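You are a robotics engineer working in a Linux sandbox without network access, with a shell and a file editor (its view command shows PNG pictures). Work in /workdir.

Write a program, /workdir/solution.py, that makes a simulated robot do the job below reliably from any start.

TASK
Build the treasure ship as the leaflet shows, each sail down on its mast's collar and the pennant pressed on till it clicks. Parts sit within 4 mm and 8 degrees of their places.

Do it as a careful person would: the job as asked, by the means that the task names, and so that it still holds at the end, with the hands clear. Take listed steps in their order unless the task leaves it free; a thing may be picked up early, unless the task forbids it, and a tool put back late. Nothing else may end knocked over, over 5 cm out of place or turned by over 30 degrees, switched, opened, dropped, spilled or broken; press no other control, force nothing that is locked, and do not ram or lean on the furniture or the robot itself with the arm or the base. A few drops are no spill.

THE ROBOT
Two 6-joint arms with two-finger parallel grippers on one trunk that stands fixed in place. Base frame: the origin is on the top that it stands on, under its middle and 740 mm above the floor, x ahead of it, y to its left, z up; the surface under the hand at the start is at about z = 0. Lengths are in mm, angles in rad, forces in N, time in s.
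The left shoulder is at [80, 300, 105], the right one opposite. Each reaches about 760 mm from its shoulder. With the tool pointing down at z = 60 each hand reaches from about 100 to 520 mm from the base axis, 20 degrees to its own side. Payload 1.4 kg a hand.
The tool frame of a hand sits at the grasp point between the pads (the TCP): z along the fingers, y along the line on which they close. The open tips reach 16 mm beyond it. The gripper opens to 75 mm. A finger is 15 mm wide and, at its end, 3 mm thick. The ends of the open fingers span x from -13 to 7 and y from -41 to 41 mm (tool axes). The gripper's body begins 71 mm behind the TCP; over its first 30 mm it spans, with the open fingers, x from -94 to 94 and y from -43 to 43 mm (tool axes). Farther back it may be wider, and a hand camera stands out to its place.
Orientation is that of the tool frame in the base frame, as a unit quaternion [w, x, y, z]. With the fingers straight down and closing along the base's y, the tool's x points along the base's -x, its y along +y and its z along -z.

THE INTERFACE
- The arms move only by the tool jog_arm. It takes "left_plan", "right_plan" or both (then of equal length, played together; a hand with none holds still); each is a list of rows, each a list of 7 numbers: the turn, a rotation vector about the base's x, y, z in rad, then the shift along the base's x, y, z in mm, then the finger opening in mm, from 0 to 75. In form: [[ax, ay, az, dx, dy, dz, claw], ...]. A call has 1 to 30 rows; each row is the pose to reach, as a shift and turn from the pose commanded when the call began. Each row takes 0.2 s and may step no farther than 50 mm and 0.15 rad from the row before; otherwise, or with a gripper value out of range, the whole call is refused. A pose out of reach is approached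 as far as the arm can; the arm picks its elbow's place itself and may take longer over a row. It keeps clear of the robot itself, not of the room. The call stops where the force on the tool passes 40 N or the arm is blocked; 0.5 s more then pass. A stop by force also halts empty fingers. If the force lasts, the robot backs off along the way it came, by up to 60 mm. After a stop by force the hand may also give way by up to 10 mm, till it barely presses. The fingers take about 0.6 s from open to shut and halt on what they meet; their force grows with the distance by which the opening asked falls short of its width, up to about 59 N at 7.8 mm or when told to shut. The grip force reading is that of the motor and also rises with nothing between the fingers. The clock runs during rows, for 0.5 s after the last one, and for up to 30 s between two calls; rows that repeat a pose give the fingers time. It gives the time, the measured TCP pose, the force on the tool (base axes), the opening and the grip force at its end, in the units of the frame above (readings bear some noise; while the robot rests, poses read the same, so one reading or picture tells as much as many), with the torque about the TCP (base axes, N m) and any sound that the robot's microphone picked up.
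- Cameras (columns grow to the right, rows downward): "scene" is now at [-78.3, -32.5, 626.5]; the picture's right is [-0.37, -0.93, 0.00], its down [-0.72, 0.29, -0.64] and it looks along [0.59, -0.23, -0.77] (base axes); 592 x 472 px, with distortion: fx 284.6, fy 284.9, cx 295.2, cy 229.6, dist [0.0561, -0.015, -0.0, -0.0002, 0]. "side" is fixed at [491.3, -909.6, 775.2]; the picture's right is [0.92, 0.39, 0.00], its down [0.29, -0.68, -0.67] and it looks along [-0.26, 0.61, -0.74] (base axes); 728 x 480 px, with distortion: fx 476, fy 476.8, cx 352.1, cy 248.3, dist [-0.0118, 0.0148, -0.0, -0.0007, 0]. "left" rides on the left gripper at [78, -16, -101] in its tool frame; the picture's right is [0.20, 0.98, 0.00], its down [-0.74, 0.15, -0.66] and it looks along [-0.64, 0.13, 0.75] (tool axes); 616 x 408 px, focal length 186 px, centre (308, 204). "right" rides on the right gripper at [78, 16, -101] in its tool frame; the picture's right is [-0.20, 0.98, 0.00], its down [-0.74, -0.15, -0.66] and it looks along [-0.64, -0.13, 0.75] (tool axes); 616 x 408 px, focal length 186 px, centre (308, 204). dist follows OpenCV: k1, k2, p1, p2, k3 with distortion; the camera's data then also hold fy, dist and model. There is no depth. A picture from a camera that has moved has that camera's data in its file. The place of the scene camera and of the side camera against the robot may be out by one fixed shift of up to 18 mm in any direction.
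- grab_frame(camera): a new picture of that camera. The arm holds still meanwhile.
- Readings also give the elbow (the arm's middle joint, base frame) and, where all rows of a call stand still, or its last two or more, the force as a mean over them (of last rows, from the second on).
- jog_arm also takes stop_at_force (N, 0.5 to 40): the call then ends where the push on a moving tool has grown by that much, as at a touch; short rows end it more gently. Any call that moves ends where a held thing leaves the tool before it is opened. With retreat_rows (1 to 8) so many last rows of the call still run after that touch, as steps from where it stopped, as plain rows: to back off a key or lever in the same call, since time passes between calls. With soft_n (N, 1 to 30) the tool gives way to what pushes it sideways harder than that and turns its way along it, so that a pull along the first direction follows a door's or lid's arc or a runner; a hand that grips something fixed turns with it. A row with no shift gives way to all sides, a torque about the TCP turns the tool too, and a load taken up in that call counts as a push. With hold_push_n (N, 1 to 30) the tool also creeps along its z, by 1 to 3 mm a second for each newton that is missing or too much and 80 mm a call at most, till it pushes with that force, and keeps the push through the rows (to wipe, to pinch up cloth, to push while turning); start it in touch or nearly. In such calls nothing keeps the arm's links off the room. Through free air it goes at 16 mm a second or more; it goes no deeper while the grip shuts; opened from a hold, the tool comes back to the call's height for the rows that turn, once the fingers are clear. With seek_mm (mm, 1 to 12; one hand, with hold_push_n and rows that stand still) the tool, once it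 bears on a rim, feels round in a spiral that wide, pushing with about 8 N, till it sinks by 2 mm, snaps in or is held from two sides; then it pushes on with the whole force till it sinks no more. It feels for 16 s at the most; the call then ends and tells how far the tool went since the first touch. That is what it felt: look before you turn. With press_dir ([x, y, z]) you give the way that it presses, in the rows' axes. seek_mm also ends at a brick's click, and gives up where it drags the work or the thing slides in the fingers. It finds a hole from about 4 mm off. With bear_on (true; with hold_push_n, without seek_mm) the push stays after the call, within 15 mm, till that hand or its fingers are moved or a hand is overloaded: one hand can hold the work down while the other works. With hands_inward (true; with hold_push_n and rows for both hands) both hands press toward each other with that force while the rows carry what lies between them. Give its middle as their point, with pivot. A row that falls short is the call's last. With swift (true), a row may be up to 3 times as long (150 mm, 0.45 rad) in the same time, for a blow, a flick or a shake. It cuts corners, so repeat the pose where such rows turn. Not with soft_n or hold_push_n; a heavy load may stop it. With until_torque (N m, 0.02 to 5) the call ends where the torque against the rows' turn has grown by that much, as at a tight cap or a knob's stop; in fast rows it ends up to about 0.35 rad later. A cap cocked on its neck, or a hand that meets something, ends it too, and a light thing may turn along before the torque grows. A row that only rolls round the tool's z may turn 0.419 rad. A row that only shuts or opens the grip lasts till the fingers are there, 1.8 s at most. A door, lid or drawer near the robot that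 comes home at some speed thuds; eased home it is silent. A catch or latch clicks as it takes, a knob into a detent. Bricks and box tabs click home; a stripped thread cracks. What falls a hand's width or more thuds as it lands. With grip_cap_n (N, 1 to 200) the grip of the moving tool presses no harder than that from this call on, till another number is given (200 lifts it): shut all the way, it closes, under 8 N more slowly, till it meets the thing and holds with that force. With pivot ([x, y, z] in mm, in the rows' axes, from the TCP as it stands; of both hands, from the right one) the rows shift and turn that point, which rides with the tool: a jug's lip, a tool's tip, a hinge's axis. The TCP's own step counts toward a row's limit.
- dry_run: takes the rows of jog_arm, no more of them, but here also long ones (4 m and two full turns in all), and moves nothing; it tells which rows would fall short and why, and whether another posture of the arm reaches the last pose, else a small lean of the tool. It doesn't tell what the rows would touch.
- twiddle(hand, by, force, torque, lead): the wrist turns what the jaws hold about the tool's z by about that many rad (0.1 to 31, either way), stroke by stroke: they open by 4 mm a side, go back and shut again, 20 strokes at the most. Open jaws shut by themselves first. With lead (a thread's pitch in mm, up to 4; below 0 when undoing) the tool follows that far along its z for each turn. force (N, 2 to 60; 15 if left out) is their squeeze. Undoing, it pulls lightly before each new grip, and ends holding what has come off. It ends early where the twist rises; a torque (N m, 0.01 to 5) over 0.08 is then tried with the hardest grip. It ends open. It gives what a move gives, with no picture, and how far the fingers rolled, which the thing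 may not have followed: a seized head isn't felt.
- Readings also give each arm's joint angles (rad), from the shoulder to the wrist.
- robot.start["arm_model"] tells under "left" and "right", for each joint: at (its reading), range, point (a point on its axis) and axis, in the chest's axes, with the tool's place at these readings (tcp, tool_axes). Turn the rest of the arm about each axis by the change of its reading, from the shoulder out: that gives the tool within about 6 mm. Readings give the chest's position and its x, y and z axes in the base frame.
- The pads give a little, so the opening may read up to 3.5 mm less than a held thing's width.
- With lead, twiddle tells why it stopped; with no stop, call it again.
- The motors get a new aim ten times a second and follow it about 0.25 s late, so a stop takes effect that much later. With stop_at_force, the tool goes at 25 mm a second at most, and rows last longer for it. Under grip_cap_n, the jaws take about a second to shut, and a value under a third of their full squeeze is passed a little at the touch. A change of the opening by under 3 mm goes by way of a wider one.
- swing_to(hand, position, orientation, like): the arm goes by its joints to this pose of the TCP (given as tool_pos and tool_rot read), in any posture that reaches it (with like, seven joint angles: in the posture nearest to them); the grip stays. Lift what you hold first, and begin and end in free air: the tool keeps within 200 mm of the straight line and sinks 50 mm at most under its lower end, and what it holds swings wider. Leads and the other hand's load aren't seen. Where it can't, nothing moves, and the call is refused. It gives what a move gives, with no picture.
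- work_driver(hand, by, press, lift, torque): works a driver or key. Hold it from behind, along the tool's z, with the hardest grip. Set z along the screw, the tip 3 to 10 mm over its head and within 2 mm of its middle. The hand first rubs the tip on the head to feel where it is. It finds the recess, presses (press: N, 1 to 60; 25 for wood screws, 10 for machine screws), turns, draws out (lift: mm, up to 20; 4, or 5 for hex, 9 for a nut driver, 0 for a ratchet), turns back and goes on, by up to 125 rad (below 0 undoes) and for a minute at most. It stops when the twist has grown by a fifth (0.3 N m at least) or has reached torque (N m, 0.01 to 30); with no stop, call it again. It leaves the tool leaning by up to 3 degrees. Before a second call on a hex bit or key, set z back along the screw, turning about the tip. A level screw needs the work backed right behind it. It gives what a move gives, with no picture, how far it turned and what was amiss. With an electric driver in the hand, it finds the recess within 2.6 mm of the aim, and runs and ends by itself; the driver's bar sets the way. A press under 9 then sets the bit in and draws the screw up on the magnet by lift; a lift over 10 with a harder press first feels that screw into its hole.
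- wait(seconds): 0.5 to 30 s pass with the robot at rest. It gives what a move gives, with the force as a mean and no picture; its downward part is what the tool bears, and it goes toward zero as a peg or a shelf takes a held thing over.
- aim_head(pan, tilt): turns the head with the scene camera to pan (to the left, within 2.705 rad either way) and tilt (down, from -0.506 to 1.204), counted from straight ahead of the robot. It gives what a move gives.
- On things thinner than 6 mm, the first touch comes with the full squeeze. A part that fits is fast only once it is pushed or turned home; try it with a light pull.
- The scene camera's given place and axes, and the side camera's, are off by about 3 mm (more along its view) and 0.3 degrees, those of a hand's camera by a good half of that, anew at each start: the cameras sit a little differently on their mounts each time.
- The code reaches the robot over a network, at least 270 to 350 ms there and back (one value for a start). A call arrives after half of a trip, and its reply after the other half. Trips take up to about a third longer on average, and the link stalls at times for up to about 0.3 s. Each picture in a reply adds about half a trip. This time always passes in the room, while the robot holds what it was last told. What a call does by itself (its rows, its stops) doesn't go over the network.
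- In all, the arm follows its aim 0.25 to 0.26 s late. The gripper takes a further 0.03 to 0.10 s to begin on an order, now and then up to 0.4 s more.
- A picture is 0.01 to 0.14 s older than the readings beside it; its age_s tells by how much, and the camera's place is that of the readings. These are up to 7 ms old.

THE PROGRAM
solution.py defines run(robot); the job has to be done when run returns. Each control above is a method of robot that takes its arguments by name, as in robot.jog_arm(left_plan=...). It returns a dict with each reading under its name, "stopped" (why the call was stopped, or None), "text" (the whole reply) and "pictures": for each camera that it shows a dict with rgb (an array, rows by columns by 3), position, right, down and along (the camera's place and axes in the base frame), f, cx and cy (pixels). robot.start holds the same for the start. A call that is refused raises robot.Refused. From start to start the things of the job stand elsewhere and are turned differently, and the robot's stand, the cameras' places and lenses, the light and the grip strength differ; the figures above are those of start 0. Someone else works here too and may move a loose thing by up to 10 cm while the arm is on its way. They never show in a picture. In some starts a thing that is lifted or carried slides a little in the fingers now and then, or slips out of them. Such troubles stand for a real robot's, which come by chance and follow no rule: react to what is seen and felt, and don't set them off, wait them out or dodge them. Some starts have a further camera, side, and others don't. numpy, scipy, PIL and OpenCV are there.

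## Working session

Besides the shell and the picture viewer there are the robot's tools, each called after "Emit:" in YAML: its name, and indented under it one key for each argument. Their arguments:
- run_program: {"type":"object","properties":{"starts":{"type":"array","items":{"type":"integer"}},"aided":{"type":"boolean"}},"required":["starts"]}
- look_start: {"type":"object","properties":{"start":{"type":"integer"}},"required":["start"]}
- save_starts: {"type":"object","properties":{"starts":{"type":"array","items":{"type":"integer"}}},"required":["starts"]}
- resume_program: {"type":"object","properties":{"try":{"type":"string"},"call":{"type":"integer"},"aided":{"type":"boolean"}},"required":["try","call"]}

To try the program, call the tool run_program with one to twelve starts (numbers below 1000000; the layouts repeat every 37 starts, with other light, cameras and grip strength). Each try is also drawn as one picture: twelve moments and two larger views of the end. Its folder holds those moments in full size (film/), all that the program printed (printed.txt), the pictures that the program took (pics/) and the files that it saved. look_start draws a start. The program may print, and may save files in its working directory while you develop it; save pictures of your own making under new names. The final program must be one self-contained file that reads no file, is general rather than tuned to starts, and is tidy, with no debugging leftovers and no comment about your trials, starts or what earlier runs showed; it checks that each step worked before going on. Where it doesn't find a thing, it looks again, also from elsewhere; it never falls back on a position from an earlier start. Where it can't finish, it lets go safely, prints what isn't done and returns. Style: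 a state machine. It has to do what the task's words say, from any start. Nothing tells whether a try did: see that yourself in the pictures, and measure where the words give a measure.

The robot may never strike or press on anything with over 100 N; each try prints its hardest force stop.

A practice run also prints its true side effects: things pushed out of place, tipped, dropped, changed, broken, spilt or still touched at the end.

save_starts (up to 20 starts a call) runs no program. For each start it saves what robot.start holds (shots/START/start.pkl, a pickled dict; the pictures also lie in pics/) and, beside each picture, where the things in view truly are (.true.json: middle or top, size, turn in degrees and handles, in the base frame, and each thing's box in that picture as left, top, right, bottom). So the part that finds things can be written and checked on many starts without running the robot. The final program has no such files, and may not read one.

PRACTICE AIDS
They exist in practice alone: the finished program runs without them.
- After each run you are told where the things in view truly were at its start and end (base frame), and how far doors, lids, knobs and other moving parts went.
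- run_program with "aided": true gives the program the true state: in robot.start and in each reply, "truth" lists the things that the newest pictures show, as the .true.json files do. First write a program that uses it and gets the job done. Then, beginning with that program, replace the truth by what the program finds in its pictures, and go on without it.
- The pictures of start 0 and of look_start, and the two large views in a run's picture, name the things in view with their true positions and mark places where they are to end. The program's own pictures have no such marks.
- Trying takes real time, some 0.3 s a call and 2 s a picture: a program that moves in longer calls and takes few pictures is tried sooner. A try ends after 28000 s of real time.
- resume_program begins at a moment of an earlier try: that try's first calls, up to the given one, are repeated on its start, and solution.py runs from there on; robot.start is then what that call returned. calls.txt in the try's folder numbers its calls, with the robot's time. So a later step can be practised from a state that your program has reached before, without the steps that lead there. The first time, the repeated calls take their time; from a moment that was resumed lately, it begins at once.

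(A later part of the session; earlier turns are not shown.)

Emit:
run_program:
  starts: [39,41,45,47,55,65,66,71,73,58,67,53]
  aided: true

```text
start 39: the program ran to its end; ended at 3350 s after 1390 calls; force stops 0; side effects: none; picture: runs/021_start39/film.png
truly, at the start (base frame, mm): ship hull middle [303.0, -211.0, 29.0], turned -88.0 degrees; short mast middle [344.0, -451.0, 81.0], turned -78.0 degrees; small sail middle [162.0, -221.0, 37.0], turned -109.0 degrees; tall mast middle [358.0, -520.0, 108.0], turned -78.0 degrees; large sail middle [274.0, -500.0, 58.0], turned -78.0 degrees; short mast middle [373.0, -588.0, 81.0], turned -78.0 degrees; small sail middle [34.0, -489.0, 37.0], turned 43.0 degrees; ship cabin middle [523.0, 82.0, 14.0], turned -49.0 degrees; cabin roof middle [289.0, 40.0, 21.0], turned -171.0 degrees; treasure chest middle [252.0, 119.0, 23.0], turned -24.0 degrees; barrel middle [257.0, 176.0, 23.0], turned -16.0 degrees; barrel middle [417.0, -121.0, 15.0], turned 49.0 degrees; rudder middle [345.0, 133.0, 36.0], turned -90.0 degrees; masthead pennant middle [288.0, -581.0, 21.0], turned 78.0 degrees; ship rigging tray middle [275.0, -538.0, 13.0], turned -78.0 degrees; ship cargo tray middle [275.0, 75.0, 12.0], turned -90.0 degrees
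truly, at the end (base frame, mm): ship hull middle [290.0, -206.0, 29.0], turned -91.0 degrees; short mast middle [293.0, -99.0, 89.0], turned 113.0 degrees; small sail middle [296.0, -82.0, 119.0], turned -94.0 degrees; tall mast middle [291.0, -223.0, 116.0], turned -47.0 degrees; large sail middle [293.0, -195.0, 149.0], turned -90.0 degrees; short mast middle [287.0, -299.0, 89.0], turned 30.0 degrees; small sail middle [270.0, -294.0, 119.0], turned -11.0 degrees; ship cabin middle [291.0, -137.0, 54.0], turned -91.0 degrees; cabin roof middle [291.0, -137.0, 74.0], turned 89.0 degrees; treasure chest middle [290.0, -192.0, 45.0], turned -91.0 degrees; barrel middle [269.0, -259.0, 45.0], turned -122.0 degrees; barrel middle [309.0, -260.0, 45.0], turned 3.0 degrees; rudder middle [383.0, 309.0, 20.0], turned -1.0 degrees; masthead pennant middle [293.0, -207.0, 219.0], turned -92.0 degrees; ship rigging tray middle [257.0, -489.0, 13.0], turned -67.0 degrees; ship cargo tray middle [275.0, 80.0, 12.0], turned -90.0 degrees
fit: the rigging tray isn't seen where it should be
fit: the rudder doesn't go in
fit: the rudder doesn't go in
recover: the rudder doesn't go in
fit: the rudder doesn't go in
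fit: the aft mast doesn't go in
recover: the short mast isn't seen where it should be
fetch: the short mast isn't seen where it should be
fetch: the tall mast has moved
fetch: the tall mast has moved
fetch: the tall mast isn't seen where it should be
lay_down: the short mast isn't seen where it should be
trim: the left hand can't get there
trim: the left hand can't get there
trim: the left hand can't get there
trim: the left hand can't get there
trim: the left hand can't get there
trim: the left hand can't get there
trim: the left hand can't get there
trim: the left hand can't get there
fetch: the large sail isn't seen where it should be
fetch: the pennant isn't seen where it should be
Not done: rudder, fore sail
1390 6600 472 248

start 41: the program ran to its end; ended at 1329 s after 534 calls; force stops 0; side effects: none; picture: runs/021_start41/film.png
truly, at the start (base frame, mm): ship hull middle [342.0, 8.0, 29.0], turned -102.0 degrees; short mast middle [410.0, -215.0, 81.0], turned -90.0 degrees; small sail middle [211.0, -118.0, 37.0], turned -9.0 degrees; tall mast middle [410.0, -285.0, 108.0], turned -90.0 degrees; large sail middle [331.0, -248.0, 58.0], turned -90.0 degrees; short mast middle [410.0, -355.0, 81.0], turned -90.0 degrees; small sail middle [533.0, -437.0, 37.0], turned -174.0 degrees; ship cabin middle [219.0, 86.0, 14.0], turned -174.0 degrees; cabin roof middle [546.0, 319.0, 13.0], turned -79.0 degrees; treasure chest middle [235.0, 7.0, 15.0], turned 172.0 degrees; barrel middle [139.0, 204.0, 15.0], turned -55.0 degrees; barrel middle [234.0, 333.0, 23.0], turned -134.0 degrees; rudder middle [395.0, 383.0, 36.0], turned -90.0 degrees; masthead pennant middle [133.0, -262.0, 13.0], turned 111.0 degrees; ship rigging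 tray middle [325.0, -285.0, 13.0], turned -90.0 degrees; ship cargo tray middle [325.0, 325.0, 12.0], turned -90.0 degrees
truly, at the end (base frame, mm): ship hull middle [342.0, 8.0, 29.0], turned -102.0 degrees; short mast middle [365.0, 113.0, 89.0], turned -57.0 degrees; small sail middle [370.0, 130.0, 118.0], turned -100.0 degrees; tall mast middle [339.0, -10.0, 116.0], turned -44.0 degrees; large sail middle [346.0, 17.0, 149.0], turned -102.0 degrees; short mast middle [323.0, -83.0, 89.0], turned -41.0 degrees; small sail middle [328.0, -67.0, 119.0], turned -102.0 degrees; ship cabin middle [357.0, 75.0, 54.0], turned -102.0 degrees; cabin roof middle [357.0, 75.0, 74.0], turned -102.0 degrees; treasure chest middle [345.0, 22.0, 45.0], turned 78.0 degrees; barrel middle [312.0, -41.0, 45.0], turned 175.0 degrees; barrel middle [351.0, -49.0, 45.0], turned 111.0 degrees; rudder middle [371.0, 146.0, 34.0], turned -102.0 degrees; masthead pennant middle [133.0, -262.0, 13.0], turned 111.0 degrees; ship rigging tray middle [325.0, -285.0, 13.0], turned -90.0 degrees; ship cargo tray middle [325.0, 325.0, 12.0], turned -90.0 degrees
fetch: the barrel isn't seen where it should be
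fetch: the left arm stopped: out of reach
choose: no way to bring the pennant to its place
choose: no way to bring the pennant to its place
choose: no way to bring the pennant to its place
Not done: pennant
534 2392 242 237

start 45: the program ran to its end; ended at 1482 s after 641 calls; force stops 0; side effects: none; picture: runs/021_start45/film.png
truly, at the start (base frame, mm): ship hull middle [381.0, -78.0, 29.0], turned -96.0 degrees; short mast middle [425.0, -298.0, 81.0], turned -88.0 degrees; small sail middle [330.0, -560.0, 37.0], turned 30.0 degrees; tall mast middle [428.0, -369.0, 108.0], turned -88.0 degrees; large sail middle [348.0, -334.0, 58.0], turned -88.0 degrees; short mast middle [430.0, -439.0, 81.0], turned -88.0 degrees; small sail middle [169.0, -195.0, 37.0], turned 17.0 degrees; ship cabin middle [162.0, 65.0, 14.0], turned -91.0 degrees; cabin roof middle [491.0, 228.0, 16.0], turned 148.0 degrees; treasure chest middle [244.0, -44.0, 15.0], turned 169.0 degrees; barrel middle [181.0, 136.0, 15.0], turned -180.0 degrees; barrel middle [254.0, 246.0, 23.0], turned 124.0 degrees; rudder middle [284.0, 298.0, 36.0], turned 1.0 degrees; masthead pennant middle [480.0, -404.0, 13.0], turned -75.0 degrees; ship cargo tray middle [344.0, 230.0, 12.0], turned 1.0 degrees; ship rigging tray middle [343.0, -372.0, 13.0], turned -88.0 degrees
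truly, at the end (base frame, mm): ship hull middle [381.0, -78.0, 29.0], turned -96.0 degrees; short mast middle [392.0, 29.0, 89.0], turned -52.0 degrees; small sail middle [395.0, 47.0, 118.0], turned -94.0 degrees; tall mast middle [380.0, -95.0, 116.0], turned -21.0 degrees; large sail middle [384.0, -67.0, 149.0], turned -95.0 degrees; short mast middle [372.0, -170.0, 89.0], turned -51.0 degrees; small sail middle [375.0, -152.0, 118.0], turned -93.0 degrees; ship cabin middle [387.0, -10.0, 54.0], turned -96.0 degrees; cabin roof middle [387.0, -10.0, 74.0], turned 84.0 degrees; treasure chest middle [382.0, -64.0, 45.0], turned -96.0 degrees; barrel middle [395.0, -134.0, 45.0], turned 126.0 degrees; barrel middle [355.0, -130.0, 45.0], turned 43.0 degrees; rudder middle [395.0, 63.0, 34.0], turned -96.0 degrees; masthead pennant middle [382.0, -79.0, 219.0], turned -95.0 degrees; ship cargo tray middle [343.0, 230.0, 12.0], turned 1.0 degrees; ship rigging tray middle [343.0, -372.0, 13.0], turned -88.0 degrees
The ship is built.
641 2672 192 226

start 47: the program ran to its end; ended at 1336 s after 535 calls; force stops 0; side effects: none; picture: runs/021_start47/film.png
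truly, at the start (base frame, mm): ship hull middle [326.0, 48.0, 29.0], turned 122.0 degrees; short mast middle [410.0, -165.0, 81.0], turned -90.0 degrees; small sail middle [162.0, -279.0, 37.0], turned -105.0 degrees; tall mast middle [410.0, -235.0, 108.0], turned -90.0 degrees; large sail middle [331.0, -198.0, 58.0], turned -90.0 degrees; short mast middle [410.0, -305.0, 81.0], turned -90.0 degrees; small sail middle [257.0, -270.0, 45.0], turned 113.0 degrees; ship cabin middle [528.0, 512.0, 14.0], turned 110.0 degrees; cabin roof middle [162.0, 124.0, 13.0], turned -93.0 degrees; treasure chest middle [275.0, 437.0, 23.0], turned 120.0 degrees; barrel middle [321.0, 227.0, 15.0], turned -93.0 degrees; barrel middle [472.0, 336.0, 15.0], turned 80.0 degrees; rudder middle [395.0, 433.0, 36.0], turned -90.0 degrees; masthead pennant middle [461.0, -140.0, 13.0], turned -73.0 degrees; ship rigging tray middle [325.0, -235.0, 13.0], turned -90.0 degrees; ship cargo tray middle [325.0, 375.0, 12.0], turned -90.0 degrees
truly, at the end (base frame, mm): ship hull middle [326.0, 48.0, 29.0], turned 122.0 degrees; short mast middle [277.0, 126.0, 89.0], turned -73.0 degrees; small sail middle [390.0, -59.0, 119.0], turned 121.0 degrees; tall mast middle [316.0, 62.0, 116.0], turned -47.0 degrees; large sail middle [331.0, 38.0, 149.0], turned 124.0 degrees; short mast middle [382.0, -43.0, 89.0], turned -96.0 degrees; small sail middle [286.0, 111.0, 118.0], turned 125.0 degrees; ship cabin middle [362.0, -11.0, 54.0], turned 122.0 degrees; cabin roof middle [362.0, -11.0, 74.0], turned -58.0 degrees; treasure chest middle [334.0, 36.0, 45.0], turned 122.0 degrees; barrel middle [281.0, 84.0, 45.0], turned 59.0 degrees; barrel middle [315.0, 104.0, 45.0], turned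 109.0 degrees; rudder middle [401.0, -72.0, 34.0], turned 122.0 degrees; masthead pennant middle [323.0, 48.0, 219.0], turned 121.0 degrees; ship rigging tray middle [325.0, -235.0, 13.0], turned -90.0 degrees; ship cargo tray middle [325.0, 375.0, 12.0], turned -90.0 degrees
The ship is built.
535 2336 170 226

start 55: the program ran to its end; ended at 1382 s after 568 calls; force stops 0; side effects: none; picture: runs/021_start55/film.png
truly, at the start (base frame, mm): ship hull middle [319.0, -105.0, 29.0], turned 152.0 degrees; short mast middle [366.0, -292.0, 81.0], turned -75.0 degrees; small sail middle [208.0, -242.0, 37.0], turned 170.0 degrees; tall mast middle [383.0, -360.0, 108.0], turned -75.0 degrees; large sail middle [298.0, -344.0, 58.0], turned -75.0 degrees; short mast middle [401.0, -428.0, 81.0], turned -75.0 degrees; small sail middle [217.0, -435.0, 45.0], turned -110.0 degrees; ship cabin middle [357.0, 382.0, 14.0], turned -84.0 degrees; cabin roof middle [150.0, 88.0, 13.0], turned -140.0 degrees; treasure chest middle [294.0, 242.0, 23.0], turned -79.0 degrees; barrel middle [282.0, 42.0, 15.0], turned -149.0 degrees; barrel middle [410.0, 39.0, 15.0], turned -130.0 degrees; rudder middle [402.0, 284.0, 36.0], turned -89.0 degrees; masthead pennant middle [545.0, -313.0, 13.0], turned 92.0 degrees; ship cargo tray middle [333.0, 225.0, 12.0], turned -89.0 degrees; ship rigging tray middle [301.0, -381.0, 13.0], turned -75.0 degrees
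truly, at the end (base frame, mm): ship hull middle [319.0, -105.0, 29.0], turned 152.0 degrees; short mast middle [414.0, -155.0, 89.0], turned -44.0 degrees; small sail middle [253.0, -72.0, 118.0], turned 155.0 degrees; tall mast middle [303.0, -97.0, 116.0], turned -24.0 degrees; large sail middle [327.0, -111.0, 149.0], turned 153.0 degrees; short mast middle [237.0, -63.0, 89.0], turned 17.0 degrees; small sail middle [430.0, -164.0, 119.0], turned 157.0 degrees; ship cabin middle [381.0, -137.0, 54.0], turned 152.0 degrees; cabin roof middle [380.0, -137.0, 74.0], turned 152.0 degrees; treasure chest middle [332.0, -112.0, 45.0], turned -28.0 degrees; barrel middle [262.0, -98.0, 45.0], turned -162.0 degrees; barrel middle [281.0, -63.0, 45.0], turned 173.0 degrees; rudder middle [445.0, -170.0, 34.0], turned 152.0 degrees; masthead pennant middle [316.0, -104.0, 219.0], turned 154.0 degrees; ship cargo tray middle [333.0, 225.0, 12.0], turned -89.0 degrees; ship rigging tray middle [301.0, -381.0, 13.0], turned -75.0 degrees
The ship is built.
568 2389 185 227

start 65: the program ran to its end; ended at 1479 s after 602 calls; force stops 0; side effects: none; picture: runs/021_start65/film.png
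truly, at the start (base frame, mm): ship hull middle [213.0, -59.0, 29.0], turned -146.0 degrees; short mast middle [410.0, -265.0, 81.0], turned -90.0 degrees; small sail middle [408.0, -168.0, 37.0], turned -28.0 degrees; tall mast middle [414.0, -334.0, 108.0], turned -90.0 degrees; large sail middle [331.0, -298.0, 58.0], turned -90.0 degrees; short mast middle [410.0, -405.0, 81.0], turned -90.0 degrees; small sail middle [306.0, -513.0, 37.0], turned -37.0 degrees; ship cabin middle [133.0, 219.0, 14.0], turned 160.0 degrees; cabin roof middle [180.0, 108.0, 13.0], turned 106.0 degrees; treasure chest middle [400.0, -88.0, 15.0], turned 84.0 degrees; barrel middle [379.0, 5.0, 15.0], turned -177.0 degrees; barrel middle [341.0, 320.0, 23.0], turned 151.0 degrees; rudder middle [395.0, 333.0, 36.0], turned -90.0 degrees; masthead pennant middle [127.0, -232.0, 13.0], turned 90.0 degrees; ship rigging tray middle [325.0, -335.0, 13.0], turned -90.0 degrees; ship cargo tray middle [325.0, 275.0, 12.0], turned -90.0 degrees
truly, at the end (base frame, mm): ship hull middle [213.0, -59.0, 29.0], turned -146.0 degrees; short mast middle [137.0, -111.0, 89.0], turned -42.0 degrees; small sail middle [317.0, 9.0, 119.0], turned -147.0 degrees; tall mast middle [198.0, -70.0, 116.0], turned -26.0 degrees; large sail middle [222.0, -55.0, 149.0], turned -145.0 degrees; short mast middle [302.0, 1.0, 89.0], turned -1.0 degrees; small sail middle [152.0, -102.0, 118.0], turned -143.0 degrees; ship cabin middle [270.0, -20.0, 54.0], turned -146.0 degrees; cabin roof middle [270.0, -20.0, 74.0], turned -146.0 degrees; treasure chest middle [225.0, -51.0, 45.0], turned 35.0 degrees; barrel middle [180.0, -106.0, 45.0], turned -157.0 degrees; barrel middle [157.0, -73.0, 45.0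], turned 95.0 degrees; rudder middle [330.0, 21.0, 34.0], turned -146.0 degrees; masthead pennant middle [211.0, -63.0, 219.0], turned -149.0 degrees; ship cargo tray middle [325.0, 275.0, 12.0], turned -90.0 degrees; ship rigging tray middle [325.0, -335.0, 13.0], turned -90.0 degrees
fetch: the chest isn't seen where it should be
fetch: the left arm stopped: out of reach
choose: the left arm stopped: out of reach
choose: the left arm stopped: out of reach
The ship is built.
602 2599 236 229

start 66: the program ran to its end; ended at 1467 s after 606 calls; force stops 0; side effects: none; picture: runs/021_start66/film.png
truly, at the start (base frame, mm): ship hull middle [286.0, -258.0, 29.0], turned 178.0 degrees; short mast middle [410.0, -415.0, 81.0], turned -90.0 degrees; small sail middle [134.0, -460.0, 37.0], turned -146.0 degrees; tall mast middle [410.0, -485.0, 108.0], turned -90.0 degrees; large sail middle [331.0, -448.0, 58.0], turned -90.0 degrees; short mast middle [410.0, -555.0, 81.0], turned -90.0 degrees; small sail middle [460.0, -621.0, 37.0], turned 64.0 degrees; ship cabin middle [188.0, -19.0, 14.0], turned 93.0 degrees; cabin roof middle [142.0, -131.0, 13.0], turned 148.0 degrees; treasure chest middle [94.0, 59.0, 15.0], turned 125.0 degrees; barrel middle [338.0, 37.0, 23.0], turned 6.0 degrees; barrel middle [361.0, -127.0, 15.0], turned -136.0 degrees; rudder middle [410.0, 189.0, 36.0], turned -87.0 degrees; masthead pennant middle [205.0, -646.0, 13.0], turned 166.0 degrees; ship cargo tray middle [343.0, 128.0, 12.0], turned -87.0 degrees; ship rigging tray middle [325.0, -485.0, 13.0], turned -90.0 degrees
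truly, at the end (base frame, mm): ship hull middle [286.0, -258.0, 29.0], turned 178.0 degrees; short mast middle [193.0, -256.0, 89.0], turned -149.0 degrees; small sail middle [412.0, -263.0, 119.0], turned -178.0 degrees; tall mast middle [269.0, -259.0, 116.0], turned -47.0 degrees; large sail middle [297.0, -261.0, 149.0], turned 180.0 degrees; short mast middle [394.0, -263.0, 89.0], turned -19.0 degrees; small sail middle [211.0, -257.0, 119.0], turned -180.0 degrees; ship cabin middle [355.0, -260.0, 54.0], turned -1.0 degrees; cabin roof middle [355.0, -260.0, 74.0], turned -1.0 degrees; treasure chest middle [301.0, -258.0, 45.0], turned -2.0 degrees; barrel middle [233.0, -236.0, 45.0], turned 140.0 degrees; barrel middle [232.0, -276.0, 45.0], turned 176.0 degrees; rudder middle [428.0, -263.0, 34.0], turned 178.0 degrees; masthead pennant middle [285.0, -261.0, 219.0], turned 177.0 degrees; ship rigging tray middle [325.0, -485.0, 13.0], turned -90.0 degrees; ship cargo tray middle [343.0, 128.0, 12.0], turned -87.0 degrees
The ship is built.
606 2612 208 226

start 71: the program ran to its end; ended at 1281 s after 520 calls; force stops 0; side effects: none; picture: runs/021_start71/film.png
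truly, at the start (base frame, mm): ship hull middle [331.0, -88.0, 29.0], turned 178.0 degrees; short mast middle [359.0, -397.0, 81.0], turned -77.0 degrees; small sail middle [249.0, -281.0, 37.0], turned -87.0 degrees; tall mast middle [375.0, -465.0, 108.0], turned -77.0 degrees; large sail middle [290.0, -448.0, 58.0], turned -77.0 degrees; short mast middle [392.0, -533.0, 81.0], turned -77.0 degrees; small sail middle [318.0, -563.0, 45.0], turned -101.0 degrees; ship cabin middle [138.0, -42.0, 14.0], turned 60.0 degrees; cabin roof middle [544.0, 211.0, 13.0], turned -15.0 degrees; treasure chest middle [132.0, 165.0, 15.0], turned 113.0 degrees; barrel middle [328.0, 115.0, 23.0], turned -49.0 degrees; barrel middle [243.0, 206.0, 23.0], turned -26.0 degrees; rudder middle [395.0, 183.0, 36.0], turned -90.0 degrees; masthead pennant middle [626.0, -533.0, 13.0], turned -123.0 degrees; ship rigging tray middle [293.0, -485.0, 13.0], turned -77.0 degrees; ship cargo tray middle [325.0, 125.0, 12.0], turned -90.0 degrees
truly, at the end (base frame, mm): ship hull middle [326.0, -88.0, 29.0], turned 178.0 degrees; short mast middle [434.0, -92.0, 89.0], turned 73.0 degrees; small sail middle [251.0, -87.0, 119.0], turned 179.0 degrees; tall mast middle [308.0, -88.0, 116.0], turned 0.0 degrees; large sail middle [335.0, -91.0, 149.0], turned 179.0 degrees; short mast middle [233.0, -85.0, 89.0], turned 29.0 degrees; small sail middle [452.0, -93.0, 118.0], turned -178.0 degrees; ship cabin middle [395.0, -90.0, 54.0], turned -2.0 degrees; cabin roof middle [395.0, -90.0, 74.0], turned -2.0 degrees; treasure chest middle [340.0, -88.0, 45.0], turned -2.0 degrees; barrel middle [272.0, -106.0, 45.0], turned -66.0 degrees; barrel middle [273.0, -67.0, 45.0], turned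 -43.0 degrees; rudder middle [468.0, -93.0, 34.0], turned 178.0 degrees; masthead pennant middle [322.0, -89.0, 219.0], turned -179.0 degrees; ship rigging tray middle [293.0, -485.0, 13.0], turned -77.0 degrees; ship cargo tray middle [325.0, 125.0, 12.0], turned -90.0 degrees
The ship is built.
520 2268 169 227

start 73: the program ran to its end; ended at 2511 s after 1113 calls; force stops 0; side effects: none; picture: runs/021_start73/film.png
truly, at the start (base frame, mm): ship hull middle [350.0, -45.0, 29.0], turned -96.0 degrees; short mast middle [410.0, -265.0, 81.0], turned -90.0 degrees; small sail middle [207.0, -82.0, 37.0], turned 114.0 degrees; tall mast middle [413.0, -332.0, 108.0], turned -90.0 degrees; large sail middle [331.0, -298.0, 58.0], turned -90.0 degrees; short mast middle [410.0, -405.0, 81.0], turned -90.0 degrees; small sail middle [274.0, -511.0, 37.0], turned 40.0 degrees; ship cabin middle [174.0, 30.0, 14.0], turned 12.0 degrees; cabin roof middle [66.0, 171.0, 13.0], turned 109.0 degrees; treasure chest middle [253.0, 93.0, 15.0], turned -6.0 degrees; barrel middle [579.0, 236.0, 15.0], turned 73.0 degrees; barrel middle [352.0, 381.0, 23.0], turned 3.0 degrees; rudder middle [395.0, 333.0, 36.0], turned -90.0 degrees; masthead pennant middle [195.0, -314.0, 17.0], turned 153.0 degrees; ship rigging tray middle [325.0, -335.0, 13.0], turned -90.0 degrees; ship cargo tray middle [325.0, 275.0, 12.0], turned -90.0 degrees
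truly, at the end (base frame, mm): ship hull middle [350.0, -45.0, 29.0], turned -96.0 degrees; short mast middle [341.0, -137.0, 89.0], turned -52.0 degrees; small sail middle [368.0, 79.0, 119.0], turned -99.0 degrees; tall mast middle [349.0, -62.0, 116.0], turned -50.0 degrees; large sail middle [353.0, -34.0, 149.0], turned -96.0 degrees; short mast middle [363.0, 62.0, 89.0], turned -52.0 degrees; small sail middle [345.0, -120.0, 119.0], turned -98.0 degrees; ship cabin middle [359.0, 24.0, 54.0], turned -96.0 degrees; cabin roof middle [141.0, 41.0, 13.0], turned -151.0 degrees; treasure chest middle [352.0, -31.0, 45.0], turned 84.0 degrees; barrel middle [324.0, -97.0, 45.0], turned 52.0 degrees; barrel middle [364.0, -101.0, 45.0], turned -1.0 degrees; rudder middle [366.0, 96.0, 34.0], turned -96.0 degrees; masthead pennant middle [352.0, -46.0, 219.0], turned -100.0 degrees; ship cargo tray middle [325.0, 275.0, 12.0], turned -90.0 degrees; ship rigging tray middle [325.0, -335.0, 13.0], turned -90.0 degrees
fit: the roof doesn't go in
fit: the roof doesn't go in
fit: the roof doesn't go in
fit: the roof doesn't go in
choose: no way to bring the pennant to its place
Not done: roof
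1113 4552 306 230

start 58: the program ran to its end; ended at 1310 s after 533 calls; force stops 0; side effects: none; picture: runs/021_start58/film.png
truly, at the start (base frame, mm): ship hull middle [354.0, 19.0, 29.0], turned -85.0 degrees; short mast middle [398.0, -211.0, 81.0], turned -89.0 degrees; small sail middle [539.0, -275.0, 37.0], turned -63.0 degrees; tall mast middle [399.0, -281.0, 108.0], turned -89.0 degrees; large sail middle [320.0, -245.0, 58.0], turned -89.0 degrees; short mast middle [400.0, -351.0, 81.0], turned -89.0 degrees; small sail middle [562.0, -397.0, 37.0], turned -105.0 degrees; ship cabin middle [307.0, 424.0, 22.0], turned 85.0 degrees; cabin roof middle [157.0, 136.0, 13.0], turned -81.0 degrees; treasure chest middle [241.0, -58.0, 15.0], turned 101.0 degrees; barrel middle [221.0, -7.0, 15.0], turned 88.0 degrees; barrel middle [235.0, 434.0, 23.0], turned 34.0 degrees; rudder middle [378.0, 410.0, 36.0], turned -90.0 degrees; masthead pennant middle [197.0, -262.0, 21.0], turned 68.0 degrees; ship rigging tray middle [314.0, -282.0, 13.0], turned -89.0 degrees; ship cargo tray middle [308.0, 353.0, 12.0], turned -90.0 degrees
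truly, at the end (base frame, mm): ship hull middle [354.0, 18.0, 29.0], turned -85.0 degrees; short mast middle [346.0, 126.0, 89.0], turned -40.0 degrees; small sail middle [362.0, -56.0, 119.0], turned -81.0 degrees; tall mast middle [356.0, 2.0, 116.0], turned -40.0 degrees; large sail middle [354.0, 30.0, 149.0], turned -83.0 degrees; short mast middle [363.0, -73.0, 89.0], turned -41.0 degrees; small sail middle [346.0, 143.0, 118.0], turned -84.0 degrees; ship cabin middle [348.0, 87.0, 54.0], turned 95.0 degrees; cabin roof middle [348.0, 87.0, 74.0], turned -85.0 degrees; treasure chest middle [353.0, 32.0, 45.0], turned 95.0 degrees; barrel middle [379.0, -34.0, 45.0], turned 123.0 degrees; barrel middle [339.0, -37.0, 45.0], turned 24.0 degrees; rudder middle [342.0, 160.0, 34.0], turned -85.0 degrees; masthead pennant middle [356.0, 18.0, 219.0], turned -87.0 degrees; ship rigging tray middle [314.0, -282.0, 13.0], turned -89.0 degrees; ship cargo tray middle [308.0, 353.0, 12.0], turned -90.0 degrees
The ship is built.
533 2265 178 231

start 67: the program ran to its end; ended at 1214 s after 496 calls; force stops 0; side effects: none; picture: runs/021_start67/film.png
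truly, at the start (base frame, mm): ship hull middle [322.0, -174.0, 29.0], turned -21.0 degrees; short mast middle [410.0, -415.0, 81.0], turned -90.0 degrees; small sail middle [575.0, -526.0, 37.0], turned -118.0 degrees; tall mast middle [410.0, -485.0, 108.0], turned -90.0 degrees; large sail middle [331.0, -448.0, 58.0], turned -90.0 degrees; short mast middle [410.0, -555.0, 81.0], turned -90.0 degrees; small sail middle [276.0, -583.0, 45.0], turned 17.0 degrees; ship cabin middle [317.0, 80.0, 22.0], turned 161.0 degrees; cabin roof middle [98.0, 47.0, 13.0], turned 79.0 degrees; treasure chest middle [337.0, 206.0, 23.0], turned 172.0 degrees; barrel middle [241.0, -47.0, 15.0], turned 46.0 degrees; barrel middle [288.0, -37.0, 15.0], turned -157.0 degrees; rudder middle [395.0, 183.0, 36.0], turned -90.0 degrees; masthead pennant middle [375.0, -299.0, 13.0], turned 2.0 degrees; ship cargo tray middle [325.0, 125.0, 12.0], turned -90.0 degrees; ship rigging tray middle [325.0, -485.0, 13.0], turned -90.0 degrees
truly, at the end (base frame, mm): ship hull middle [322.0, -174.0, 29.0], turned -21.0 degrees; short mast middle [222.0, -136.0, 89.0], turned 6.0 degrees; small sail middle [394.0, -199.0, 119.0], turned -21.0 degrees; tall mast middle [339.0, -179.0, 116.0], turned -35.0 degrees; large sail middle [313.0, -168.0, 149.0], turned -20.0 degrees; short mast middle [409.0, -207.0, 89.0], turned 100.0 degrees; small sail middle [207.0, -127.0, 119.0], turned -23.0 degrees; ship cabin middle [258.0, -150.0, 54.0], turned 159.0 degrees; cabin roof middle [258.0, -150.0, 74.0], turned 159.0 degrees; treasure chest middle [309.0, -170.0, 45.0], turned 159.0 degrees; barrel middle [366.0, -212.0, 45.0], turned -125.0 degrees; barrel middle [380.0, -174.0,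 45.0], turned -55.0 degrees; rudder middle [190.0, -124.0, 34.0], turned -21.0 degrees; masthead pennant middle [324.0, -173.0, 219.0], turned -21.0 degrees; ship rigging tray middle [325.0, -485.0, 13.0], turned -90.0 degrees; ship cargo tray middle [325.0, 125.0, 12.0], turned -90.0 degrees
The ship is built.
496 2157 170 229

start 53: the program ran to its end; ended at 2048 s after 829 calls; force stops 0; side effects: none; picture: runs/021_start53/film.png
truly, at the start (base frame, mm): ship hull middle [299.0, -116.0, 29.0], turned 158.0 degrees; short mast middle [403.0, -290.0, 81.0], turned -92.0 degrees; small sail middle [558.0, -376.0, 37.0], turned 178.0 degrees; tall mast middle [401.0, -360.0, 108.0], turned -92.0 degrees; large sail middle [323.0, -320.0, 58.0], turned -92.0 degrees; short mast middle [398.0, -430.0, 81.0], turned -92.0 degrees; small sail middle [282.0, -384.0, 45.0], turned 101.0 degrees; ship cabin middle [286.0, 153.0, 22.0], turned 74.0 degrees; cabin roof middle [357.0, 53.0, 13.0], turned 19.0 degrees; treasure chest middle [250.0, 263.0, 23.0], turned -141.0 degrees; barrel middle [425.0, 13.0, 15.0], turned -48.0 degrees; barrel middle [432.0, 396.0, 15.0], turned -73.0 degrees; rudder middle [395.0, 283.0, 36.0], turned -90.0 degrees; masthead pennant middle [353.0, -523.0, 13.0], turned 165.0 degrees; ship cargo tray middle [325.0, 225.0, 12.0], turned -90.0 degrees; ship rigging tray middle [316.0, -357.0, 13.0], turned -92.0 degrees
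truly, at the end (base frame, mm): ship hull middle [301.0, -116.0, 29.0], turned 158.0 degrees; short mast middle [399.0, -157.0, 89.0], turned -57.0 degrees; small sail middle [414.0, -166.0, 119.0], turned 157.0 degrees; tall mast middle [283.0, -110.0, 116.0], turned -52.0 degrees; large sail middle [308.0, -123.0, 149.0], turned 156.0 degrees; short mast middle [214.0, -82.0, 89.0], turned -97.0 degrees; small sail middle [229.0, -92.0, 119.0], turned 154.0 degrees; ship cabin middle [364.0, -142.0, 54.0], turned -22.0 degrees; cabin roof middle [365.0, -142.0, 74.0], turned -22.0 degrees; treasure chest middle [313.0, -121.0, 45.0], turned 158.0 degrees; barrel middle [206.0, -592.0, 10.0], turned 32.0 degrees; barrel middle [258.0, -77.0, 45.0], turned -139.0 degrees; rudder middle [432.0, -170.0, 34.0], turned 158.0 degrees; masthead pennant middle [297.0, -116.0, 219.0], turned 159.0 degrees; ship cargo tray middle [325.0, 225.0, 12.0], turned -90.0 degrees; ship rigging tray middle [315.0, -357.0, 13.0], turned -92.0 degrees
check: the starboard barrel doesn't sit right
check: the port barrel doesn't sit right
fit: the right hand can't get there
fit: the right hand can't get there
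fit: the right hand can't get there
fit: the right hand can't get there
fit: the right hand can't get there
fit: the right hand can't get there
fit: the right hand can't get there
Not done: port barrel
829 3442 312 231
```

```bash
cd /workdir; cp -r src old/src_021; cat lg; grep -n "SETBACK\|=====" runs/021_start53/log.txt | head -24 | cut -c1-190
```

```text
#!/bin/bash
# lg RUN_START from to [pattern]
d=runs/${1%_*}_start${1#*_}
awk -F/ -v a=$2 -v b=$3 '$1>=a && $1<=b' /workdir/$d/log.txt | grep -v "stops so far" | grep -E "${4:-.}" | sed 's/rigging tray/rig/; s/cargo tray/cargo/; s/  */ /g' | cut -c1-${W:-190}
65:87/352 ===== move barrel left cost 4.2 w 20 at [-4.   0.  31.3] [ 0.3  0.  -1. ] pitch [15, 15] from [425.  15.   0.] LAST [ 241. -111.   30.] -67
97:116/421 ===== move barrel left cost 4.3 w 20 at [-4.   0.  31.3] [ 0.3  0.  -1. ] pitch [15, 15] from [432. 398.  -0.] LAST [256. -74.  30.] -112
131:146/483 ===== move chest left cost 5.3 w 40 at [-4.   0.  28.3] [ 0.3  0.  -1. ] pitch [15, 15] from [251. 265.   8.] LAST [ 311. -118.   30.] -22
163:174/540 ===== move cabin right cost 5.2 w 52 at [ 6.3  0.  23.9] [-0.5  0.  -0.9] pitch [30, 30] from [287. 155.   8.] LAST [ 362. -139.   40.] 158
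195:204/608 ===== move roof right cost 5.4 w 48 at [ 0.   4.  20.3] [ 0.  -0.3 -1. ] pitch [15, 15] from [356.  55.   0.] LAST [ 362. -140.   61.] 159
224:232/694 ===== move rudder left cost 12.6 w 6.0 at [-10.3   0.   47. ] [ 0.5  0.  -0.9] pitch [29, 9] from [395. 272.   8.] to [120.  60. -10.] -90
246:256/746 ===== move rudder right cost 6.2 w 6.0 at [-12.    0.   55.3] [-0.3  0.  -1. ] pitch [55, 15] from [120.  60.  -9.] LAST [ 417. -162.    6.] 158
289:295/832 ===== move short mast right cost 4.1 w 8 at [ -4.3   0.  104.3] [ 0.5  0.  -0.9] pitch [30, 30] from [ 403. -289.    8.] LAST [ 396. -154.   16.] 38
319:322/892 ===== move tall mast right cost 5.0 w 10 at [ -4.3   0.  163.7] [ 0.5  0.  -0.9] pitch [30, 30] from [ 400. -360.    8.] LAST [ 280. -107.   16.] 38
352:351/954 ===== move short mast right cost 3.8 w 8 at [ 4.4  0.  85.9] [-0.7  0.  -0.7] pitch [45, 45] from [ 398. -428.    8.] LAST [212. -79.  16.] -157
385:381/1024 ===== move small sail right cost 6.4 w 18.45 at [ 4.3  1.2 51.9] [-0.5  0.  -0.9] pitch [30, 30] from [ 543. -373.   -0.] LAST [ 397. -154.   82.] -162
439:434/1150 ===== move small sail right cost 8.3 w 3.0 at [-26.7   9.   58.2] [-0.5  0.  -0.9] pitch [30, 31] from [ 279. -366.    8.] LAST [210. -77.  82.] -162
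491:485/1276 ===== move large sail right cost 10.9 w 3.0 at [-55.1  10.   71. ] [ 0.  0. -1.] pitch [0, 0] from [ 320. -345.    8.] to [ 320. -346.    8.] 30
518:512/1336 ===== move large sail right cost 5.2 w 3.0 at [-56.3  10.   67.9] [ 0.7  0.  -0.7] pitch [45, 45] from [ 320. -345.    8.] LAST [ 280. -106.  100.] 58
571:562/1455 ===== move pennant right cost 7.1 w 16 at [ 7.   4.1 21. ] [-0.6 -0.4 -0.7] pitch [45, 44] from [ 339. -518.   -0.] LAST [ 283. -108.  205.] 158
611:598/1538 SETBACK the starboard barrel doesn't sit right
614:598/1538 ===== move barrel left cost 8.3 w 20 at [-1.1  0.  32. ] [ 0.3  0.  -1. ] pitch [22, 15] from [257. -75.  32.] LAST [256. -74.  30.] -127
663:642/1629 SETBACK the port barrel doesn't sit right
666:642/1629 ===== move barrel right cost 30.7 w 20 at [ 8.9  0.  32.9] [-0.9  0.  -0.5] pitch [53, 31] from [ 243. -112.   28.] to [ 215. -587.   10.] -90
687:664/1695 ===== move barrel right cost 10.8 w 20 at [ 9.4  0.  25.7] [-0.9  0.  -0.5] pitch [30, 60] from [ 217. -592.   10.] LAST [ 242. -112.   30.] -97
703:678/1724 SETBACK the right hand can't get there
712:688/1744 ===== move barrel right cost 13.4 w 20 at [-9.4  0.  25.7] [ 0.9  0.  -0.5] pitch [31, 60] from [ 216. -584.   10.] LAST [ 242. -112.   30.] 83
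726:700/1769 SETBACK the right hand can't get there
735:710/1789 ===== move barrel right cost 15.9 w 20 at [-9.4  0.  25.7] [ 0.9  0.  -0.5] pitch [31, 60] from [ 216. -587.   10.] LAST [ 242. -112.   30.] 83
```

```bash
cd /workdir; W=520 ./lg 021_53 588 645 | grep -v "sag\|lower\|poise" | head -50; cat dev/hooks.py | head -80
```

```text
588/1517 TEXT heard: snap
591/1524 STATE check pennant
592/1524 look r | rig 0.81 | cargo 0.79 | tall mast 0.83 e0.0,2.4,-0.0 y0 t1/1 z16 | pennant 0.87 e0.2,2.6,-0.6 y-0 t1/1 z205
592/1524 STATE choose pennant
592/1524 STATE review None
594/1528 look r | hull 0.70 e-0.1,1.7,0.0 y-0 t0/0 z0 | rig 0.82 | barrel 0.83 e-0.9,2.6,0.1 y0 t1/0 z30 | barrel 0.61 e-0.6,2.2,0.2 y0 t1/0 z30 | chest 0.81 e-0.8,2.5,-0.0 y0 t1/0 z30 | cabin 0.73 e-0.4,1.5,0.5 y0 t0/0 z40 | roof 0.67 e-0.2,1.7,0.2 y0 t1/0 z61 | rudder 0.68 e-0.2,1.0,0.1 y-1 t2/2 z5 | short mast 0.83 e-0.3,2.5,0.1 y0 t1/1 z16 | tall mast 0.83 e-0.2,2.3,-0.0 y0 t1/1 z16 | short mast 0.87 e0.3,4.2,-0.3 y0 t2/2 z16 | small sail 0.79 e0.1,2.1,-0.5 y-0 t1/2 z81 | small sail 0.93 e0.0,2.0,0.3 y-1 t2/2 z
597/1538 look l | hull 0.78 e-0.3,1.6,0.0 y-0 t0/0 z0 | rig 0.78 | cargo 0.84 | barrel 0.56 e-1.2,2.7,0.0 y0 t1/0 z30 | barrel 0.63** e-1.5,3.7,1.0 y0 t11/0 z30 | chest 0.74 e-1.1,2.4,0.0 y-0 t1/0 z30 | cabin 0.76 e-0.5,1.5,0.5 y0 t0/0 z40 | roof 0.73 e-0.3,1.7,0.1 y0 t1/0 z61 | rudder 0.62 e-0.3,1.1,-0.0 y-1 t2/2 z5 | short mast 0.74 e-0.4,2.5,0.1 y0 t1/1 z16 | tall mast 0.81 e-0.2,2.4,-0.0 y0 t1/1 z16 | short mast 0.75 e-0.4,3.4,-0.3 y0 t2/2 z16 | small sail 0.76 e0.1,2.1,-0.5 y-0 t1/2 z81 | small sail 0.86 e0.0,
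597/1538 doubtful {'starboard barrel'}
597/1538 STATE choose None
597/1538 STATE check starboard barrel
598/1538 look l | hull 0.80 e-0.4,1.8,0.0 y-0 t0/0 z0 | rig 0.79 | cargo 0.86 | barrel 0.78 e-1.6,3.7,1.9 y0 t15/0 z30
598/1538 SETBACK the starboard barrel doesn't sit right
598/1538 STATE recover starboard barrel
598/1538 STATE choose starboard barrel
598/1538 ===== move barrel left cost 8.3 w 20 at [-1.1 0. 32. ] [ 0.3 0. -1. ] pitch [22, 15] from [257. -75. 32.] LAST [256. -74. 30.] -127
598/1538 STATE fetch starboard barrel
600/1545 look l | hull 0.86 e-0.5,1.7,0.0 y-0 t0/0 z0 | rig 0.87 | cargo 0.88 | barrel 0.70 e-0.9,2.0,-2.0 y0 t13/0 z30
602/1548 look l | hull 0.87 e-0.5,1.7,0.0 y-0 t0/0 z0 | rig 0.83 | cargo 0.88 | barrel 0.63 e-0.7,1.3,-3.4 y0 t13/0 z30
604/1553 look l | hull 0.83 e-0.3,1.7,0.0 y-0 t0/0 z0 | rig 0.80 | cargo 0.87 | barrel 0.56 e-0.3,1.2,-3.6 y0 t12/0 z30
606/1557 look l | hull 0.79 e-0.5,2.7,0.0 y-0 t0/0 z0 | rig 0.79 | barrel 0.54** e1.1,0.7,-3.0 y0 t8/0 z30
608/1561 look l | hull 0.78 e-0.4,2.7,0.0 y-0 t0/0 z0 | rig 0.80 | barrel 0.60 e1.1,0.9,-3.2 y0 t8/0 z30
610/1565 look l | hull 0.79 e-0.5,2.8,0.0 y-0 t0/0 z0 | rig 0.80 | barrel 0.61 e0.6,1.0,-3.4 y0 t8/0 z30
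611/1568 grasp [-1.3 1.2 1.2] 18.7 20
612/1568 look l | hull 0.79 e-1.2,2.4,0.0 y-0 t0/0 z0 | rig 0.82 | barrel 0.56 e0.0,3.0,-4.8 y0 t8/6 z30
614/1570 look l | hull 0.80 e-1.0,2.1,0.0 y-0 t0/0 z0 | rig 0.82 | cargo 0.79 | barrel 0.56 e0.3,2.7,-3.9 y0 t8/5 z53
614/1570 in hand [-1.6 0.1 0.4 -0. 1.1 -0. ] 18.7
614/1570 STATE fit starboard barrel
616/1574 look l | hull 0.90 e-0.9,2.0,0.0 y-0 t0/0 z0 | rig 0.87 | barrel nan e0.8,4.4,-3.9 y0 t1/6 z54
618/1577 look l | hull 0.91 e-0.6,2.0,0.0 y-0 t0/0 z0 | rig 0.88 | barrel nan e0.6,4.1,-4.5 y0 t0/6 z53
620/1582 look l | hull 0.91 e-0.7,2.0,0.0 y-0 t0/0 z0 | rig 0.88 | barrel nan e0.9,3.9,-4.1 y0 t0/6 z53
621/1582 look r | hull 0.72 e-0.9,2.0,0.0 y-0 t0/0 z0 | rig 0.79 | barrel 0.73* e-0.6,2.3,0.6 y0 t9/6 z53
621/1582 ACROSS [ 1. 0. -4.7 0.2 -8.2 0.2]
624/1591 look l | hull 0.83 e-0.8,2.0,0.0 y-0 t0/0 z0 | rig 0.87 | barrel 0.57 e-1.1,2.5,0.5 y0 t1/2 z49
626/1595 look l | hull 0.84 e-0.9,2.0,0.0 y-0 t0/0 z0 | rig 0.85 | barrel 0.58 e-0.5,2.3,1.0 y0 t0/3 z44
628/1599 look l | hull 0.79 e-1.1,1.8,0.0 y-0 t0/0 z0 | rig 0.84 | barrel 0.61 e-1.2,1.4,1.8 y0 t0/3 z43
630/1602 look l | hull 0.83 e-0.8,1.7,0.0 y-0 t0/0 z0 | rig 0.83 | barrel 0.58 e-1.1,1.4,1.0 y0 t0/3 z43
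635/1615 STATE check starboard barrel
636/1615 look l | hull 0.84 e-0.6,1.8,0.0 y-0 t0/0 z0 | rig 0.86 | barrel 0.86 e-0.9,2.0,-0.1 y0 t2/0 z30
636/1615 STATE choose starboard barrel
636/1615 STATE review None
638/1619 look l | hull 0.79 e-0.6,2.1,0.0 y-0 t0/0 z0 | rig 0.78 | cargo 0.87 | barrel 0.58** e-1.0,5.1,0.4 y0 t15/0 z30 | chest 0.75 e-1.4,2.8,0.1 y-0 t1/0 z30 | cabin 0.74 e-0.8,2.0,0.5 y0 t0/0 z40 | roof 0.74 e-0.5,2.2,0.2 y0 t1/0 z61 | rudder 0.72 e-0.4,1.8,-0.1 y-1 t2/2 z5 | short mast 0.76 e-0.6,2.1,0.2 y0 t1/1 z16 | tall mast 0.77 e-0.6,2.4,0.0 y0 t1/1 z16 | short mast 0.79 e-0.8,3.4,-0.3 y0 t2/2 z16 | small sail 0.78 e-0.1,2.6,-0.4 y-0 t2/2 z81 | small sail 0.86 e-0.2,2.8,0.0 y0 t2/2 z80 | large sail 0.87 e
641/1629 look r | hull 0.75 e-0.8,2.3,0.0 y-0 t0/0 z0 | rig 0.76 | barrel 0.71 e-0.0,4.3,-2.3 y0 t9/0 z30 | chest 0.78 e-1.5,3.1,0.1 y-0 t0/0 z30 | cabin 0.79 e-0.9,2.3,0.5 y0 t0/0 z40 | roof 0.66 e-0.7,2.5,0.3 y0 t1/0 z61 | rudder 0.68 e-0.7,2.1,0.0 y-1 t2/2 z5 | short mast nan e-0.7,2.4,0.2 y0 t1/1 z16 | tall mast 0.81 e-0.9,2.9,0.1 y0 t1/1 z16 | short mast nan e-0.8,3.6,-0.4 y0 t2/2 z16 | small sail 0.78 e-0.2,2.9,-0.4 y-0 t2/2 z81 | small sail 0.92 e-0.3,2.9,-0.1 y-0 t2/2 z80 | large sail 0.87 e-0.9,3.6,0.3 y0 
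641/1629 doubtful {'port barrel'}
641/1629 STATE choose None
641/1629 STATE check port barrel
642/1629 look r | hull 0.76 e-0.7,2.3,0.0 y-0 t0/0 z0 | rig 0.76 | barrel 0.74 e0.2,4.4,-2.2 y0 t7/0 z30
642/1629 SETBACK the port barrel doesn't sit right
642/1629 STATE recover port barrel
642/1629 STATE choose port barrel
642/1629 ===== move barrel right cost 30.7 w 20 at [ 8.9 0. 32.9] [-0.9 0. -0.5] pitch [53, 31] from [ 243. -112. 28.] to [ 215. -587. 10.] -90
# dev hooks, exec'd after src
import time as _time, pickle as _pickle
np.set_printoptions(precision=1,suppress=True,linewidth=200)
DEV=dict(share={},t=0,n=0,truth=[],pic=0,t0=_time.time())
def note(*a):
    with open('log.txt','a') as f: print('%d/%.0f'%(DEV['n'],DEV['t']),*[round(float(x),2) if isinstance(x,(float,np.floating)) else x for x in a],file=f)
def dd(a,b): return difference(a,b)*[1,1,1,1/DEG,1/DEG,1/DEG]
class Spy:
    def __init__(s,r): s._r=r;s.start=r.start;s.Refused=r.Refused
    def __getattr__(s,n):
        def f(**k):
            r=getattr(s._r,n)(**k);DEV['n']+=1;DEV['t']=r.get('time_s',DEV['t'])
            if 'left_tool_pos' in r: DEV['last']=r
            if n=='grab_frame': DEV['truth']=r.get('truth',[]);DEV['picture']=r['pictures'][k['camera']]
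            for t in r['text'].split('\n'):
                if t and t!='taken' and not t.startswith(('left_','right_','time_s','chest','head pan','stops so far')) and t!='done' and 'allow a turn' not in t: note('TEXT',t[:200])
            return r
        return f
_TN={'hull':('ship hull',0,0,29),'short mast':('short mast',0,0,73),'tall mast':('tall mast',0,0,100),'small sail':('small sail',-16.5,1.2,37),'large sail':('large sail',-27.1,.95,50),'cabin':('ship cabin',0,0,14),'roof':('cabin roof',0,0,13),'chest':('treasure chest',0,0,14.5),'barrel':('barrel',0,0,15),'rudder':('rudder',-13.5,0,28),'pennant':('masthead pennant',-13.2,0,13),'rigging tray':('ship rigging tray',0,0,13),'cargo tray':('ship cargo tray',0,0,12),'leaflet':('treasure ship leaflet',0,0,133)}
def truth_of(th):
    nm,*c=_TN[th.kind.name];c=apply(th.pose,c);L=[t for t in DEV['truth'] if t['name']==nm]
    if not L: return ''
    t=min(L,key=lambda t:norm(t['centre']-c));per=360/th.kind.folds
    return 'e%.1f,%.1f,%.1f y%.0f t%.0f/%.0f z%.0f'%(*(c-t['centre']),(heading(th.pose)/DEG-t['yaw']+per/2)%per-per/2 if per>20 else 0,lean(th.pose)/DEG,t['tilt'],t['foot_top_z'][0])
def dev_look(rig,arm,view,found):
    things,found=list(found),list(found.values())
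    note('look',arm.side[0] if arm else 's',*['| %s %.2f%s %s'%(t.kind.name,q,{1.:'*',6.:'**'}.get(DEV['share'].pop(t,0),''),truth_of(t) if 'tray' not in t.kind.name else '') for t,q in zip(things,found) if q==q or t.kind.pinches])
    if arm: view.pose=arm.camera.pose
    import os;os.makedirs('looks',exist_ok=True)
    _pickle.dump(dict(pic={**DEV['picture'],'rgb':cv2.imencode('.png',DEV['picture']['rgb'])[1]},truth=DEV['truth'],pose=view.pose,tool=arm and arm.tool.pose,width=arm and arm.width,all=[(t.kind.name,t.pose) for t in rig.things],things=[(t.kind.name,t.pose,q) for t,q in zip(things,found)]),open('looks/%d.pkl'%DEV['n'],'wb'))
def dev_suspect(tag,s,score):
    th=Thing(s.kind);th.local=s.pose
    if s.odds>0 and score!=0:
        with open('suspects.txt','a') as f: print(DEV['n'],tag,s.kind.name,'|%.2f %.2f|'%(s.odds,score or 0),th.middle.round(),truth_of(th),file=f)
def dev_move(m):
    t=[m.source@m.grasp,m.target@m.grasp]
    note('===== move',m.thing.kind.name,m.arm.side,'cost %.1f'%m.cost,'w',m.width,'at',m.grasp[:3,3],m.grasp[:3,2],'pitch',[round(180-lean(a)/DEG) for a in t],'from',m.source[:3,3].round(),'LAST' if m.last else 'to',m.target[:3,3].round(),round(heading(m.target)/DEG))
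def _consts():
    ks=[k for k in list(globals().values()) if isinstance(k,Kind)]
    return {**{'k'+k.name:k for k in ks},**{'s'+k.name:k.shape for k in ks},**{'p'+s.name:s for s in STEPS}}
def dev_save(job,state):
    import os;os.makedirs('states',exist_ok=True);ids={id(v):k for k,v in _consts().items()}
    class P(_pickle.Pickler):
        def persistent_id(s,o): return 'robot' if isinstance(o,Spy) else ids.get(id(o))
    with open('states/%d.pkl'%DEV['n'],'wb') as f: P(f).dump((job,state.__name__))
def dev_load(path,robot=None):
    c={**_consts(),'robot':robot}
    class U(_pickle.Unpickler):
        def persistent_load(s,k): return c[k]
    return U(open(path,'rb')).load()
Dropped.__reduce__=Unseen.__reduce__=lambda s:(Setback.__new__,(type(s),),s.__dict__)
def dev_resume(robot,path):
    import os
    job,state=dev_load(path,Spy(robot));DEV['n']=int(os.path.basename(path)[:-4]);job.survey=getattr(job,state);job.run()
def dev_end(job):
    for n,t in job.fitted.items(): note('END',n,dd(t.local,shift([s for s in STEPS if s.name==n][0].seat)))
    print(DEV['n'],round(_time.time()-DEV['t0']),round(_time.process_time()),__import__("resource").getrusage(0).ru_maxrss//1000)
```

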